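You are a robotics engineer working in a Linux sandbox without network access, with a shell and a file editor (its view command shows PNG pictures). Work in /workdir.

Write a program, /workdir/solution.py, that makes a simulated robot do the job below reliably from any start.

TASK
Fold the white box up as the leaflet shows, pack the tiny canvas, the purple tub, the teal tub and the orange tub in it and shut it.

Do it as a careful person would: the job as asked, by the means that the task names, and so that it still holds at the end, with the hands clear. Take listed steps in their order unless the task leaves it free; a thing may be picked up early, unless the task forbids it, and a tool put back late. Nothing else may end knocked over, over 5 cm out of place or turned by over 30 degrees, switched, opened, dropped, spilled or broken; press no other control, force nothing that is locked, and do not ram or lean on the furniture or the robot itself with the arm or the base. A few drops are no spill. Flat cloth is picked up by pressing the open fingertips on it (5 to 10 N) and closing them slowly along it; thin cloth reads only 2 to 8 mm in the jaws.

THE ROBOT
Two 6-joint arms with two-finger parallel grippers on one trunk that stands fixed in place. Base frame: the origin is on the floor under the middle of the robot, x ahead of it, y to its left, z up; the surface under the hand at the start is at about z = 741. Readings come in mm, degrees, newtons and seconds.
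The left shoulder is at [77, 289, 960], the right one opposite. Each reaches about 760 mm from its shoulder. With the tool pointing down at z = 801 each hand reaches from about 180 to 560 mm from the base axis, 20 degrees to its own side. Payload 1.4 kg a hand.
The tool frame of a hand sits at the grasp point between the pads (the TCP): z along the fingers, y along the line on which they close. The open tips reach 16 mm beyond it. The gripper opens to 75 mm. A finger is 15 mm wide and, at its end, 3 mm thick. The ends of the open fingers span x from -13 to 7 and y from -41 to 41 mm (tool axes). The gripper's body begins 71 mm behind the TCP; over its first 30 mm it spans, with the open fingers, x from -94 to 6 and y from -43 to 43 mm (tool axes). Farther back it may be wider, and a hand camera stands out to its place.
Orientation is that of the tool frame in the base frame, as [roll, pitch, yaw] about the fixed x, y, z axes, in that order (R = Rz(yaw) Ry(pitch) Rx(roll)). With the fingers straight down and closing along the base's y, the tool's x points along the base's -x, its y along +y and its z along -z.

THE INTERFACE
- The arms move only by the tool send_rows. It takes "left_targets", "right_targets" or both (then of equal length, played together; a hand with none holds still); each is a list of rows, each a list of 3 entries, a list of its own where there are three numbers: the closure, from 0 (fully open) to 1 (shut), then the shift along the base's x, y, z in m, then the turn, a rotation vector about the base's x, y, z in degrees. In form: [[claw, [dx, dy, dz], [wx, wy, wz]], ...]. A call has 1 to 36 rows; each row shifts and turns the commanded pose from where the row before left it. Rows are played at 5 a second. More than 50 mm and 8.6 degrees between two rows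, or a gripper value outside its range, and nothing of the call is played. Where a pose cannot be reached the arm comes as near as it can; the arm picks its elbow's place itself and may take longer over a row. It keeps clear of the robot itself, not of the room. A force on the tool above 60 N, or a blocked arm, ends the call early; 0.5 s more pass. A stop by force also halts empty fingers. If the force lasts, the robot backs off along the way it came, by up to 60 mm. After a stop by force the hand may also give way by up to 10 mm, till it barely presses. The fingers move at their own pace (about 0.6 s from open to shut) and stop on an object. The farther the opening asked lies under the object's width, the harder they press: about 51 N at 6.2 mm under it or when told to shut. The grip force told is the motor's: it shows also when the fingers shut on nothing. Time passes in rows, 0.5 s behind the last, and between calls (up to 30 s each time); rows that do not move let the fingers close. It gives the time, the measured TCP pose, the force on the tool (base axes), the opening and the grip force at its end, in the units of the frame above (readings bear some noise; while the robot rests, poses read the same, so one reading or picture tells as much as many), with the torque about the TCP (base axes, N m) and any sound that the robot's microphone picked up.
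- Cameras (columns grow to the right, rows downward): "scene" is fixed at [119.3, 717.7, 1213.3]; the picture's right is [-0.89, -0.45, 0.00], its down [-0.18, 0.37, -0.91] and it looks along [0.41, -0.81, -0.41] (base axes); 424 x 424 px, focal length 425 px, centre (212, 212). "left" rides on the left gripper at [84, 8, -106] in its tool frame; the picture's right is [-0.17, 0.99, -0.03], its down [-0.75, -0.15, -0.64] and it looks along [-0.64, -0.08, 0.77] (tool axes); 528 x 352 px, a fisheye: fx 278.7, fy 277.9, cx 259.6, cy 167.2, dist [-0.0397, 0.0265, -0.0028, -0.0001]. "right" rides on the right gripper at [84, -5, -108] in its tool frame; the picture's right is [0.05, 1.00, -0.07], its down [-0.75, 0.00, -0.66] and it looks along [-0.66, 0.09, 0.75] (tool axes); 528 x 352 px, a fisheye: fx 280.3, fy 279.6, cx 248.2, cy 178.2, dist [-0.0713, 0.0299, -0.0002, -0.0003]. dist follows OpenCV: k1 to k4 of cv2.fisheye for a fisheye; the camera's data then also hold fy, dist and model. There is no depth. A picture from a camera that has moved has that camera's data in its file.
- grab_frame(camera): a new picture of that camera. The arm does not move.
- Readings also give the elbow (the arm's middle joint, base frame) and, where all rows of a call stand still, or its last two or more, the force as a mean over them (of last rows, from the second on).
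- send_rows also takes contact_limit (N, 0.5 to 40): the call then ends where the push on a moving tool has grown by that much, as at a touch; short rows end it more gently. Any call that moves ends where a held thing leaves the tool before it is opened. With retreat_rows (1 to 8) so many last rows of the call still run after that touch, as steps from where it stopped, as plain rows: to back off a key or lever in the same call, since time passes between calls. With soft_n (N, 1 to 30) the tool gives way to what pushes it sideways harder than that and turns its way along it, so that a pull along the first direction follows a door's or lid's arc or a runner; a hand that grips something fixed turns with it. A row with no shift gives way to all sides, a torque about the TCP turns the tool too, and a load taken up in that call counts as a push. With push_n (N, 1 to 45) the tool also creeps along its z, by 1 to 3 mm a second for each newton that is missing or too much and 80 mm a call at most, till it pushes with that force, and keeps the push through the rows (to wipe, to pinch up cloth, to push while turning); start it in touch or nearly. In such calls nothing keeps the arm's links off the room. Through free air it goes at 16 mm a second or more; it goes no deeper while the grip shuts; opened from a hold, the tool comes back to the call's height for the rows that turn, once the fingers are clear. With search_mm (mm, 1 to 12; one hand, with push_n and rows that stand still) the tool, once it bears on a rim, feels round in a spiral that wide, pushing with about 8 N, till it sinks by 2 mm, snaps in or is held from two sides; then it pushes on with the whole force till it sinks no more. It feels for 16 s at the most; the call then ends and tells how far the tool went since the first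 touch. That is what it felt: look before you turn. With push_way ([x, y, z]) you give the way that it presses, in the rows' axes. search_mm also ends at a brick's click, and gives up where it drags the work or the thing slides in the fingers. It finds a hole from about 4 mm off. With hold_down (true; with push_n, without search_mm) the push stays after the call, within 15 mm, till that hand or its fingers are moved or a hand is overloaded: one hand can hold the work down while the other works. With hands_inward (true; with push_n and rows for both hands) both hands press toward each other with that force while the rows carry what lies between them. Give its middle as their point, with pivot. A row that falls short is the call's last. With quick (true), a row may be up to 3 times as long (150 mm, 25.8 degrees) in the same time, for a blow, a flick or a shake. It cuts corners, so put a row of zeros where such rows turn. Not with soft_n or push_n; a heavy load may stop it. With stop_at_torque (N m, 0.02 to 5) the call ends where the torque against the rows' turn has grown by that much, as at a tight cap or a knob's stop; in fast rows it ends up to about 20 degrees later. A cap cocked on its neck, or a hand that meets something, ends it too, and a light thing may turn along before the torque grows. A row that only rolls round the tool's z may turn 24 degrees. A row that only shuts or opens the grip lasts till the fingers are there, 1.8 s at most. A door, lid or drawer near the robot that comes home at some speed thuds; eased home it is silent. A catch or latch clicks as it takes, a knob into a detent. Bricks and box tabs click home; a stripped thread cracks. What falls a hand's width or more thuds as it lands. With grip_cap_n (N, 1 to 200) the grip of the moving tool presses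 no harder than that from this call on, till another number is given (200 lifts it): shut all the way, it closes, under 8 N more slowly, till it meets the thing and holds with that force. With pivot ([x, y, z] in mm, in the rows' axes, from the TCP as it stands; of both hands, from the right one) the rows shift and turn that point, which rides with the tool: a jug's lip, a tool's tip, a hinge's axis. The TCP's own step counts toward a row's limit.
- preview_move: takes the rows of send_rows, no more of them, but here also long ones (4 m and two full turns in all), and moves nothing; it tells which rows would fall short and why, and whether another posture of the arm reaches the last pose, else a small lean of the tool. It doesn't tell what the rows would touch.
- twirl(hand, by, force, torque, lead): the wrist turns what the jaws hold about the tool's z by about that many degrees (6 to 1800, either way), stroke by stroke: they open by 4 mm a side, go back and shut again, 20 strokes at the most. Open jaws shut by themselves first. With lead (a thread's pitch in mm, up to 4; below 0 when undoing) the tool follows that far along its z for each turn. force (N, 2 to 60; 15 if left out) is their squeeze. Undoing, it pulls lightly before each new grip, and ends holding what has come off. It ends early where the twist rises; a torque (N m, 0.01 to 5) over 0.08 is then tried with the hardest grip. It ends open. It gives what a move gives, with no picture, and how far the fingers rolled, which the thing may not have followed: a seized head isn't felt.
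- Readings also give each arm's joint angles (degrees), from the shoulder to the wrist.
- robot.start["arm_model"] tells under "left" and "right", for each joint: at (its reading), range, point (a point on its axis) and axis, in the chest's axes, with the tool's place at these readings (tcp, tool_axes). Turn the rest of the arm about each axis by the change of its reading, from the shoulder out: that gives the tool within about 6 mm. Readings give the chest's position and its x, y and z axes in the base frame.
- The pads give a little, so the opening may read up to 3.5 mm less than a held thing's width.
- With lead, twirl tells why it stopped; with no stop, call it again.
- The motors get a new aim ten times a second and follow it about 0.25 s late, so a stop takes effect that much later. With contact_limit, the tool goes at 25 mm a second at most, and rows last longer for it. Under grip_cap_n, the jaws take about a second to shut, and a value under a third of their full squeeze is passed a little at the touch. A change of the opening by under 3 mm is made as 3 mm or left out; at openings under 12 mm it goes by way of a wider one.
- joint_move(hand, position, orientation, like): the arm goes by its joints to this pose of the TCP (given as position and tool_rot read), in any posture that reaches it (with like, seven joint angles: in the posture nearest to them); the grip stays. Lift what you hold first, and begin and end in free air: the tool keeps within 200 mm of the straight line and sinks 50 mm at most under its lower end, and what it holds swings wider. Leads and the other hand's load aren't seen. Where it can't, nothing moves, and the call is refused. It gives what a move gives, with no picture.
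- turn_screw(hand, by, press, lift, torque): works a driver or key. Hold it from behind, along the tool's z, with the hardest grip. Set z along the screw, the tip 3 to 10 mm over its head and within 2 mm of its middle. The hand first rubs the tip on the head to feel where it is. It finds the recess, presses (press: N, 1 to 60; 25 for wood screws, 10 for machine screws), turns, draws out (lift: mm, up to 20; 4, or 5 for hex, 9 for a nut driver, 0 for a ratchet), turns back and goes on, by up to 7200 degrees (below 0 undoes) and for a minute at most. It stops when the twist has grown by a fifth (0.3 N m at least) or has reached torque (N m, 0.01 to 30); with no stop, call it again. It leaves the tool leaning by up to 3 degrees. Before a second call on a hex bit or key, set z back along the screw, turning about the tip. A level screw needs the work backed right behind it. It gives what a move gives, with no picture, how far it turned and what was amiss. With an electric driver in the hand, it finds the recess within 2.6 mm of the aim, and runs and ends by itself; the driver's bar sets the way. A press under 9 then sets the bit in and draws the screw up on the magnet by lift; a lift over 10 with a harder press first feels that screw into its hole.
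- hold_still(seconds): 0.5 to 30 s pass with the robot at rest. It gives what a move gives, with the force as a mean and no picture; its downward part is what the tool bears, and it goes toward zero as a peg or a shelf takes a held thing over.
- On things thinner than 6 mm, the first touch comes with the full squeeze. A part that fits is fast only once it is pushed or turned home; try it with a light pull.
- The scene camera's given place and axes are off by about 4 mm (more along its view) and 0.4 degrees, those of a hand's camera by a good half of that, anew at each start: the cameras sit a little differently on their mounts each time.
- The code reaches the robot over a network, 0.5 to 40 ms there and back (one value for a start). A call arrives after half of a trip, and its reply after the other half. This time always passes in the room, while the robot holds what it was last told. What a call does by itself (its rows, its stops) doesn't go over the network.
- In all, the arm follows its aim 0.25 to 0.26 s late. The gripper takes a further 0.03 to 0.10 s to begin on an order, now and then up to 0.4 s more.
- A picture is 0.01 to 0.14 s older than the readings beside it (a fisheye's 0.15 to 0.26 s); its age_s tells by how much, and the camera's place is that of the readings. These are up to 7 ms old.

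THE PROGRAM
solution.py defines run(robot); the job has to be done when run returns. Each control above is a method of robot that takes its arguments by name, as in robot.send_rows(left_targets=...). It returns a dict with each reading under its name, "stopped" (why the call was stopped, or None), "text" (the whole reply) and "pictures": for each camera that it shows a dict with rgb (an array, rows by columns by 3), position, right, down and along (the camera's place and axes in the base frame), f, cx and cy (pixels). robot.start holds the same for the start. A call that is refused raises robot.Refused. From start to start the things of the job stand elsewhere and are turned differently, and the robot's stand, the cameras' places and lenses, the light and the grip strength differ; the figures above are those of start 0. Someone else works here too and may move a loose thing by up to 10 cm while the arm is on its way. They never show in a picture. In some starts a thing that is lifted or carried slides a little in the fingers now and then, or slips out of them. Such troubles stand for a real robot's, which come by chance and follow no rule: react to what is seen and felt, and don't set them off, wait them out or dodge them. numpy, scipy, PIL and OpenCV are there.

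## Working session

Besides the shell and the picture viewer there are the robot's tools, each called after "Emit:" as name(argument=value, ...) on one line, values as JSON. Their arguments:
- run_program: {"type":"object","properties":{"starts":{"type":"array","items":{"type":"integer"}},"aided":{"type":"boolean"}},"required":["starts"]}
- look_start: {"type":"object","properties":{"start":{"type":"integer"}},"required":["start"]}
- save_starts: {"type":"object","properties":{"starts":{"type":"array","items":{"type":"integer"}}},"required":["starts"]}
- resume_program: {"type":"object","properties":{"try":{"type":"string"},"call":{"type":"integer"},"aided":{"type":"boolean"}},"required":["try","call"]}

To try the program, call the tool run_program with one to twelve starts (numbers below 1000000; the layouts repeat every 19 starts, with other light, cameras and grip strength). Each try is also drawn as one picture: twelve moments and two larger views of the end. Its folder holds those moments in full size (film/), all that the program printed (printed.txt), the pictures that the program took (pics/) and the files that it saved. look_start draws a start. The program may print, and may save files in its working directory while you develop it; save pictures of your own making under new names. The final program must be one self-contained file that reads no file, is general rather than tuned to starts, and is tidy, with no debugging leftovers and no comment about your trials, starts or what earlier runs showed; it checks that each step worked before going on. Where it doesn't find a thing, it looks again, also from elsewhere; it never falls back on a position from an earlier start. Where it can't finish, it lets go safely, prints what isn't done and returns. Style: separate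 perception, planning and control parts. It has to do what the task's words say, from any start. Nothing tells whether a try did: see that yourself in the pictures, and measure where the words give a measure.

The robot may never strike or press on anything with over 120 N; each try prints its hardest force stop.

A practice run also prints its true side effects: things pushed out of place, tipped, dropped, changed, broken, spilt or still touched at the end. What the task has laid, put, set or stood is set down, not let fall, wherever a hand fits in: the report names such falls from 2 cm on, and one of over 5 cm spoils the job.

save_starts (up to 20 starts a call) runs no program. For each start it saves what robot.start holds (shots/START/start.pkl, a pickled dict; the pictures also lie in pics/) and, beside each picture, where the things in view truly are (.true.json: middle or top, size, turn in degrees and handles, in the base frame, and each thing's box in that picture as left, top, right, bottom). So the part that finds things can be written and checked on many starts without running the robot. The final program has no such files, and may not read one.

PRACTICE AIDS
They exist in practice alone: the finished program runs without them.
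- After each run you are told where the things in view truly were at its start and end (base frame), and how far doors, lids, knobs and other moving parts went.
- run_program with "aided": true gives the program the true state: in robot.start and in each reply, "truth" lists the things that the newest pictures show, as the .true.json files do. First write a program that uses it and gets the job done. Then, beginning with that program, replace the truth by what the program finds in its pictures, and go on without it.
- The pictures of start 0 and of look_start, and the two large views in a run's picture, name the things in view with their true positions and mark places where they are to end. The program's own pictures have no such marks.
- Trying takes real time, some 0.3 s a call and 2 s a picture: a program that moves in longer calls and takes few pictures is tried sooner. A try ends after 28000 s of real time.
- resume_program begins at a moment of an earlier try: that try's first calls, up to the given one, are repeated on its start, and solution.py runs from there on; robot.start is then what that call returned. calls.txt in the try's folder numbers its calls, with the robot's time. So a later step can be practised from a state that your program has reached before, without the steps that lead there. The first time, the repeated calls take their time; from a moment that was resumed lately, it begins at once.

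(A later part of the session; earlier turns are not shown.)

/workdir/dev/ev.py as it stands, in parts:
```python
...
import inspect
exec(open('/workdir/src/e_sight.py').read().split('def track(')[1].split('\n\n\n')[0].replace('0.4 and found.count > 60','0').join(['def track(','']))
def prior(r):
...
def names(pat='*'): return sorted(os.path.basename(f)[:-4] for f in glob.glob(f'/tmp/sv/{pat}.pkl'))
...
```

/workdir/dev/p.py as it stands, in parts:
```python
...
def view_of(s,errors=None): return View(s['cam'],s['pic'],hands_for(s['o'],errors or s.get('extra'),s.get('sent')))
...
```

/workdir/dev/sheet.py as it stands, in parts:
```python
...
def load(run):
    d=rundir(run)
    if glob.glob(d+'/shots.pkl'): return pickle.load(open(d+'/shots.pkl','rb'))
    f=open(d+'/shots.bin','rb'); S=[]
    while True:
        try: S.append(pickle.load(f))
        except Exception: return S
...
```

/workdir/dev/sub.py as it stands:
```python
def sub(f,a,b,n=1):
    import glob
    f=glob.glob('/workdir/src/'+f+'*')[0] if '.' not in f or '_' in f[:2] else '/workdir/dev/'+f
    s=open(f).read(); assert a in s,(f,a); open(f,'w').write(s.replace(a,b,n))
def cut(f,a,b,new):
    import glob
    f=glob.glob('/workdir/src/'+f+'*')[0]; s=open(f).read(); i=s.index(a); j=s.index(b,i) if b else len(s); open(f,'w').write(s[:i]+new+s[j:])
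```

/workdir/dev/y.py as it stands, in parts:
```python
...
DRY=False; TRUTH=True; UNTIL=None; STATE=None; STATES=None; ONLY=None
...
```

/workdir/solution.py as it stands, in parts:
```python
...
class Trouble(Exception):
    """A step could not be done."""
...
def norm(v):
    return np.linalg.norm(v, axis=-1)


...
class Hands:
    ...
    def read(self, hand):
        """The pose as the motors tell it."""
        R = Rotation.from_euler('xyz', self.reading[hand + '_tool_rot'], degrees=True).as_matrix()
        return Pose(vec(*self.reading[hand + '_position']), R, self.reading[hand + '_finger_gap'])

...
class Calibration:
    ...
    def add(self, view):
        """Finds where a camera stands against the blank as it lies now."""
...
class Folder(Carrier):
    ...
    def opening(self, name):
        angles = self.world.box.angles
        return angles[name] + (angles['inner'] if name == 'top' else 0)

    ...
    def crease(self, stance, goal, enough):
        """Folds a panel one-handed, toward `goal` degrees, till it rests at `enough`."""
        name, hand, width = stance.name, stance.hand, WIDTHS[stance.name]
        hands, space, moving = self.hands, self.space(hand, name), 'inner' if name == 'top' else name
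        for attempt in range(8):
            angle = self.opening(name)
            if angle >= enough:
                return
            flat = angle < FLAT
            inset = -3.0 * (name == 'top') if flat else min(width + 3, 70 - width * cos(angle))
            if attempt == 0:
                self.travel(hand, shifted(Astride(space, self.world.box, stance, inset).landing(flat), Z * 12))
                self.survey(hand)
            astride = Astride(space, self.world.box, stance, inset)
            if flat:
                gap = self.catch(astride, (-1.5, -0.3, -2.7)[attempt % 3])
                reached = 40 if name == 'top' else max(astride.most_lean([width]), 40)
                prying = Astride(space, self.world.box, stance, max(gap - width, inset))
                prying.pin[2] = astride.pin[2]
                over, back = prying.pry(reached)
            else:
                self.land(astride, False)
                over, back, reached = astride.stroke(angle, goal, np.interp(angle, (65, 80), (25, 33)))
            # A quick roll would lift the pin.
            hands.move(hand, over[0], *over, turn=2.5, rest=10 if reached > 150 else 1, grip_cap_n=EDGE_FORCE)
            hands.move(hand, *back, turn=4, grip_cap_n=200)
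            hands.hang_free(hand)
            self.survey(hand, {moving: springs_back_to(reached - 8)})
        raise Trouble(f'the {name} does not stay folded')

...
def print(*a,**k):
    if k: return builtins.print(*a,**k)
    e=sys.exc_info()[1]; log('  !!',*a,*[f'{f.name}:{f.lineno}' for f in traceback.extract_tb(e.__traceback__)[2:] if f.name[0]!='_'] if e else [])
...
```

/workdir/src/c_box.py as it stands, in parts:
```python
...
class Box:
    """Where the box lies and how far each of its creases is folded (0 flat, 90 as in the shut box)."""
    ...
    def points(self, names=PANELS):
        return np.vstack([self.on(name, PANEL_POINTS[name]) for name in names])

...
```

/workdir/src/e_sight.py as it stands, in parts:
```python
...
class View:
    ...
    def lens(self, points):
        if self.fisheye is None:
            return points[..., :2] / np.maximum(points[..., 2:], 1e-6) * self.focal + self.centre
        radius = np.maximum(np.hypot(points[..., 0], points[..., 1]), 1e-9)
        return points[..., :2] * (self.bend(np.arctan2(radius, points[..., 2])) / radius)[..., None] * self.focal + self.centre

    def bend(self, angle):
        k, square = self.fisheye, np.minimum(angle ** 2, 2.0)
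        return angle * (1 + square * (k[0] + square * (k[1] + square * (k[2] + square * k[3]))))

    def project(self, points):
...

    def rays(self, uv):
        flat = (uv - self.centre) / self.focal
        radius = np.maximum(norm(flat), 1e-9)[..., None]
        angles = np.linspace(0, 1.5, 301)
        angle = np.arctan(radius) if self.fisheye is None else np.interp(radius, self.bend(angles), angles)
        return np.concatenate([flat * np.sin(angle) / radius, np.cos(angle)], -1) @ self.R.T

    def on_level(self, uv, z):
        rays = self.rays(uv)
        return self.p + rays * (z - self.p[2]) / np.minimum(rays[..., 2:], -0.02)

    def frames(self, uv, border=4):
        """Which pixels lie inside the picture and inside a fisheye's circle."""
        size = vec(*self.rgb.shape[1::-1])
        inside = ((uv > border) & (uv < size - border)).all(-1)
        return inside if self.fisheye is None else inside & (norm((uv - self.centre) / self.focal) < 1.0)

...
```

```bash
cd /workdir/dev; cut -c1-100 ../runs/077*/log.txt | tr '\n' ';'; echo; grep -E ' (land|catch):' ../runs/077*/trace.txt | awk '{$2="";$NF="";print}' | sed -E 's/:[0-9]+ / /' | sed -n 4,16p
```

```text
fold_lid_flaps #414 t715;  s3 380,67/-1 e2,0 ;  * flap r 0 0 48;  s6 380,67/-1 e0,1 ;  s9 380,63/-1 e1,2 flap=10 ;  s12 381,63/-1 e1,2 flap=23 ;  s15 381,63/-1 e1,3 flap=54 ;  s18 381,63/-1 e2,0 ;  * nw r -16 24 44;  s21 381,63/-1 e0,2 ;  s24 378,61/-1 e0,2 nw=17 ;  s27 376,60/-1 e0,1 nw=39 ;  s30 368,56/-2 e0,2 nw=92 ;  * fw r 16 0 56;  s33 368,56/-2 e1,1 ;  s36 366,57/-1 e1,1 fw=12 ;  s39 344,65/-3 e1,0 fw=23 ;  s42 315,72/-4 e1,1 fw=31 ;  s45 307,75/-4 e1,1 fw=87 ;END #532 t911 real 237;
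#438  catch r -0.5,-330.0,0.9 -0.6,-279.8,1.7 g47.2/37 f17 F0,-3,21 
#446  land r 0.2,-331.6,2.1 0.4,-253.8,1.6 g74.8/75 f0 F2,-1,24 
#465  land r -77.2,-219.6,4.2 -141.0,-219.8,2.4 g60.8/61 f0 F2,3,4 
#466  land r -77.9,-219.6,3.2 -141.6,-219.9,1.8 g60.8/61 f0 F1,-2,25 
#467  catch r -85.5,-219.3,2.0 -136.0,-219.8,1.1 g47.5/37 f20 F-3,-2,25 
#475  land r -63.2,-219.8,3.8 -141.3,-219.5,5.9 g75.1/75 f0 F3,2,8 
#476  land r -65.0,-220.7,1.9 -142.8,-220.4,4.8 g74.8/75 f0 F-2,0,23 
#484  land r -57.1,-221.6,3.4 -135.2,-221.7,6.1 g75.1/75 f0 F1,0,8 
#485  land r -58.9,-222.2,1.6 -136.7,-222.4,4.7 g74.8/75 f0 F-2,-2,25 
#497  land r 135.8,-223.2,-0.8 72.1,-223.1,1.4 g60.8/61 f0 F-3,-1,22 
#498  catch r 130.4,-221.6,-0.5 76.1,-221.8,1.3 g51.3/37 f21 F2,1,23 
#508  land r 131.3,-224.9,0.8 53.2,-224.9,1.6 g75.1/75 f0 F0,0,21 
#516  land r 129.9,-224.3,1.1 51.8,-224.3,1.4 g75.1/75 f0 F-2,-1,22 
```

```bash
cd /workdir/dev && ./tr 77 32 497 530 | grep -v -E 'settle|approach'; echo; ./tr 72 25 448 470 | grep -v -E 'settle|approach'; grep -h '\* fw' -A5 ../runs/072*/log.txt | grep -E 'fw' | sed -E 's/ +s[0-9]+ ([0-9]+),[^ ]+ e[^ ]+ / \1:/; s/fw=//; s/ +\* fw r 16/\n/' | tr -d '\n' | sed 's/ 0 5/\n 0 5/g'
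```

```text
#497 land r 135,-223,-0 72,-223,1 g60.8/61 f0 F-3,-1,22 
#498 catch r 130,-221,-0 76,-221,1 g51.3/37 f21 F2,1,23 
#499 crease r 96,-221,36 69,-221,1 g41.3/41 f0 F4,0,16 
#500 crease r 138,-222,18 74,-222,15 g61.3/61 f0 F0,1,-2 
#508 land r 131,-224,0 53,-224,1 g75.1/75 f0 F0,0,21 
#509 crease r 78,-221,35 49,-221,1 g41.6/43 f1 F4,-1,17 
#510 crease r 133,-222,21 55,-221,16 g75.1/75 f0 F1,1,-1 
#516 land r 129,-224,1 51,-224,1 g75.1/75 f0 F-2,-1,22 
#517 crease r 80,-222,27 47,-222,1 g38.9/8 f13 F6,-2,22 
#518 crease r 81,-222,25 47,-222,1 g38.9/8 f13 F5,-2,22 
#519 crease r 128,-222,18 50,-222,14 g75.1/75 f0 F-1,-1,-1 
#526 land r 127,-223,1 49,-223,1 g75.1/75 f0 F0,-1,21 
#527 crease r 57,-224,10 44,-224,2 g12.7/9 f15 F-3,0,24 
#528 crease r 57,-224,10 44,-224,2 g12.7/9 f15 F-2,1,23 
#529 crease r 125,-223,19 47,-222,15 g75.1/75 f0 F2,0,-2 

#448 crease r 0,-283,33 -0,-258,4 g35.7/34 f0 F0,-5,21 
#449 crease r -1,-331,16 -1,-253,12 g74.8/75 f0 F1,0,-1 
#456 land r -4,-328,0 -4,-250,-0 g75.0/75 f0 F2,0,25 
#457 crease r -2,-281,34 -2,-253,4 g38.4/40 f0 F-1,-3,20 
#458 crease r -2,-328,18 -1,-251,14 g74.8/75 f0 F2,1,-2 
#462 travel l -31,176,182 46,176,182 g75.0/75 f0 F2,1,0 
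#463 travel r 35,-307,185 -41,-306,185 g74.8/75 f0 F1,1,0 
#467 travel r -2,-526,155 -28,-453,155 g74.8/75 f0 F0,0,1 
#468 travel l 44,-19,69 103,-19,69 g56.1/56 f0 F-2,1,0 

 0 56 367:22  354:39  353:88 
 0 56 382:20  372:40  369:93 
 0 56 375:15  361:41  362:89 
 0 56 366:27  363:88 
 0 56 370:19  366:86 
 0 56 359:30  359:92 
 0 56 359:22  356:49  358:91 
 0 56 388:26  368:46  366:87 
 0 56 363:19  358:88 
 0 56 398:17  398:89 
 0 52 360:29  363:90 
```

```bash
cd /workdir/dev && python3 - <<'E'
from sub import *
sub('j_job','''        for attempt in range(8):
            angle = self.opening(name)
            if angle >= enough:
                return
''','''        origin = self.world.box.origin
        for attempt in range(8):
            angle = self.opening(name)
            if angle >= enough:
                return
            if norm(self.world.box.origin - origin) > 65:
                raise Trouble('the box has slid away under the hand')
''')
E
cat > fin <<'E'
#!/bin/bash
cd /workdir; cat src/[a-z]_*.py > solution.py; cd dev; python3 - <<'P'
import ast,re,collections
s=open('/workdir/solution.py').read(); t=ast.parse(s); names=set()
for n in ast.walk(t):
    if isinstance(n,(ast.FunctionDef,ast.ClassDef)): names.add(n.name)
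    if isinstance(n,(ast.Import,ast.ImportFrom)): names|={a.asname or a.name for a in n.names}
    if isinstance(n,ast.Name) and isinstance(n.ctx,ast.Store): names.add(n.id)
    if isinstance(n,ast.Attribute) and isinstance(n.ctx,ast.Store): names.add(n.attr)
used={n.id for n in ast.walk(t) if isinstance(n,ast.Name) and isinstance(n.ctx,ast.Load)}|{n.attr for n in ast.walk(t) if isinstance(n,ast.Attribute) and isinstance(n.ctx,ast.Load)}
print('unused',sorted(names-used-{'_','run'}),'lines',s.count('\n'),'longest',max(map(len,s.split('\n'))))
P
E
chmod +x fin; cat dr | head -5; timeout 500 ./dr 2>&1 | tail -14 | cut -c1-150; ./fin; sed -n 1,22p ../solution.py
```

```text
#!/bin/bash
export OMP_NUM_THREADS=1; ./mk y.py; python3 dry3.py "[0,1,2,4,5,7]" > /tmp/a.txt 2>&1 & python3 dry3.py "[9,10,13,15,16,17]" > /tmp/b.txt 2>&1; wait; cat /tmp/a.txt /tmp/b.txt | sed 's/ off 0,0,-\?[0-9] e0,0//g' | sed -E 's/\| (purp|teal|tiny|oran|\*|@)[^|]*//g' | cut -c1-330
0 | calls | 361 | work 380,65,741 box 419,14,741 | draw l fs 380,65 lean 20,20,20 room33 | ERR #361 k0 AttributeError("'NoneType' object has no attrib
1 | calls | 357 | work 370,65,750 box 263,86,750 | draw l fs 370,65 lean 6,0,0 room35 | ERR #357 k0 AttributeError("'NoneType' object has no attribute
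2 | calls | 337 | work 375,65,749 box 409,265,749 | draw l fs 375,65 lean 0,0,0 room23 | ERR #337 k0 AttributeError("'NoneType' object has no attribut
4 | calls | 360 | work 385,65,741 box 393,187,741 | draw l ns 385,65 lean 11,0,16 room35 | ERR #360 k0 AttributeError("'NoneType' object has no attrib
5 | calls | 348 | work 390,65,733 box 395,99,733 | draw l fs 390,65 lean 0,0,0 room83 | ERR #348 k0 AttributeError("'NoneType' object has no attribute
7 | calls | 360 | work 380,65,742 box 257,-149,742 | draw r fs 380,65 lean 24,20,20 room21 | ERR #360 k0 AttributeError("'NoneType' object has no attr
9 | calls | 360 | work 390,65,745 box 419,12,745 | draw r fs 390,65 lean 20,20,20 room47 | ERR #360 k0 AttributeError("'NoneType' object has no attrib
10 | calls | 360 | work 385,65,733 box 406,57,733 | draw l fs 385,65 lean 0,0,0 room52 | ERR #360 k0 AttributeError("'NoneType' object has no attribut
13 | calls | 365 | work 380,65,737 box 336,-132,737 | draw r fs 380,65 lean 20,20,20 room24 | ERR #365 k0 AttributeError("'NoneType' object has no att
15 | calls | 372 | work 390,65,743 box 472,23,743 | draw l ns 390,65 lean 25,0,32 room13 | ERR #372 k0 AttributeError("'NoneType' object has no attrib
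16 | calls | 364 | work 370,65,743 box 272,103,743 | draw l fs 370,65 lean 7,0,0 room41 | ERR #364 k0 AttributeError("'NoneType' object has no attribu
17 | calls | 353 | work 380,65,737 box 394,122,737 | draw l fs 380,65 lean 0,0,0 room19 | ERR #353 k0 AttributeError("'NoneType' object has no attribu
unused ['__init__', 'on_level'] lines 2117 longest 152
"""Folds the white mailer box as its leaflet shows, packs three tubs and a canvas into it and shuts it.

The parts, in order: models (arm, box), control, perception, planning, the job's steps.
Lengths are in mm, angles in degrees, forces in N.
"""
import re
from collections import namedtuple
from contextlib import suppress
from copy import copy
from itertools import dropwhile, product

import cv2
import numpy as np
from scipy import ndimage
from scipy.optimize import least_squares
from scipy.spatial import ConvexHull
from scipy.spatial.transform import Rotation

HANDS = ('left', 'right')
OTHER = {'left': 'right', 'right': 'left'}
Pose = namedtuple('Pose', 'p R gap')
```

```bash
cd /workdir/dev && grep -o 'ERR.*' /tmp/a.txt | head -1 | cut -c1-250; python3 - <<'E'
from sub import *
import re
s=open('/workdir/src/e_sight.py').read()
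if 'def on_level' in s: cut('e_sight',"    def on_level(","    def frames(","")
E
grep -n "view\b\|Worker.view" dry3.py | head -5; ./fin; grep -c "harness\|truth" ../solution.py
```

```text
ERR #361 k0 AttributeError("'NoneType' object has no attribute 'sees'") attempt:2097 shut:2056 shows_shut:807 likeness:803
unused ['__init__', 'rays'] lines 2113 longest 152
0
```

```bash
cd /workdir/dev && python3 - <<'E'
from sub import *
cut('e_sight',"    def rays(","    def frames(","")
sub('e_sight','''        return points[..., :2] * (self.bend(np.arctan2(radius, points[..., 2])) / radius)[..., None] * self.focal + self.centre

    def bend(self, angle):
        k, square = self.fisheye, np.minimum(angle ** 2, 2.0)
        return angle * (1 + square * (k[0] + square * (k[1] + square * (k[2] + square * k[3]))))
''','''        angle = np.arctan2(radius, points[..., 2])
        k, square = self.fisheye, np.minimum(angle ** 2, 2.0)
        bent = angle * (1 + square * (k[0] + square * (k[1] + square * (k[2] + square * k[3]))))
        return points[..., :2] * (bent / radius)[..., None] * self.focal + self.centre
''')
E
cat >> y.py <<'E'
_ss=shows_shut
def shows_shut(*a): return DRY or _ss(*a)
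E
./fin; ./py <<'E'
S=load('72:27'); V=[view_of(S[k]) for k in (188,189)]; b=Box(*S[189]['box']); print(shows_shut(V,b))
E
```

```text
unused ['__init__'] lines 2105 longest 152
True
```

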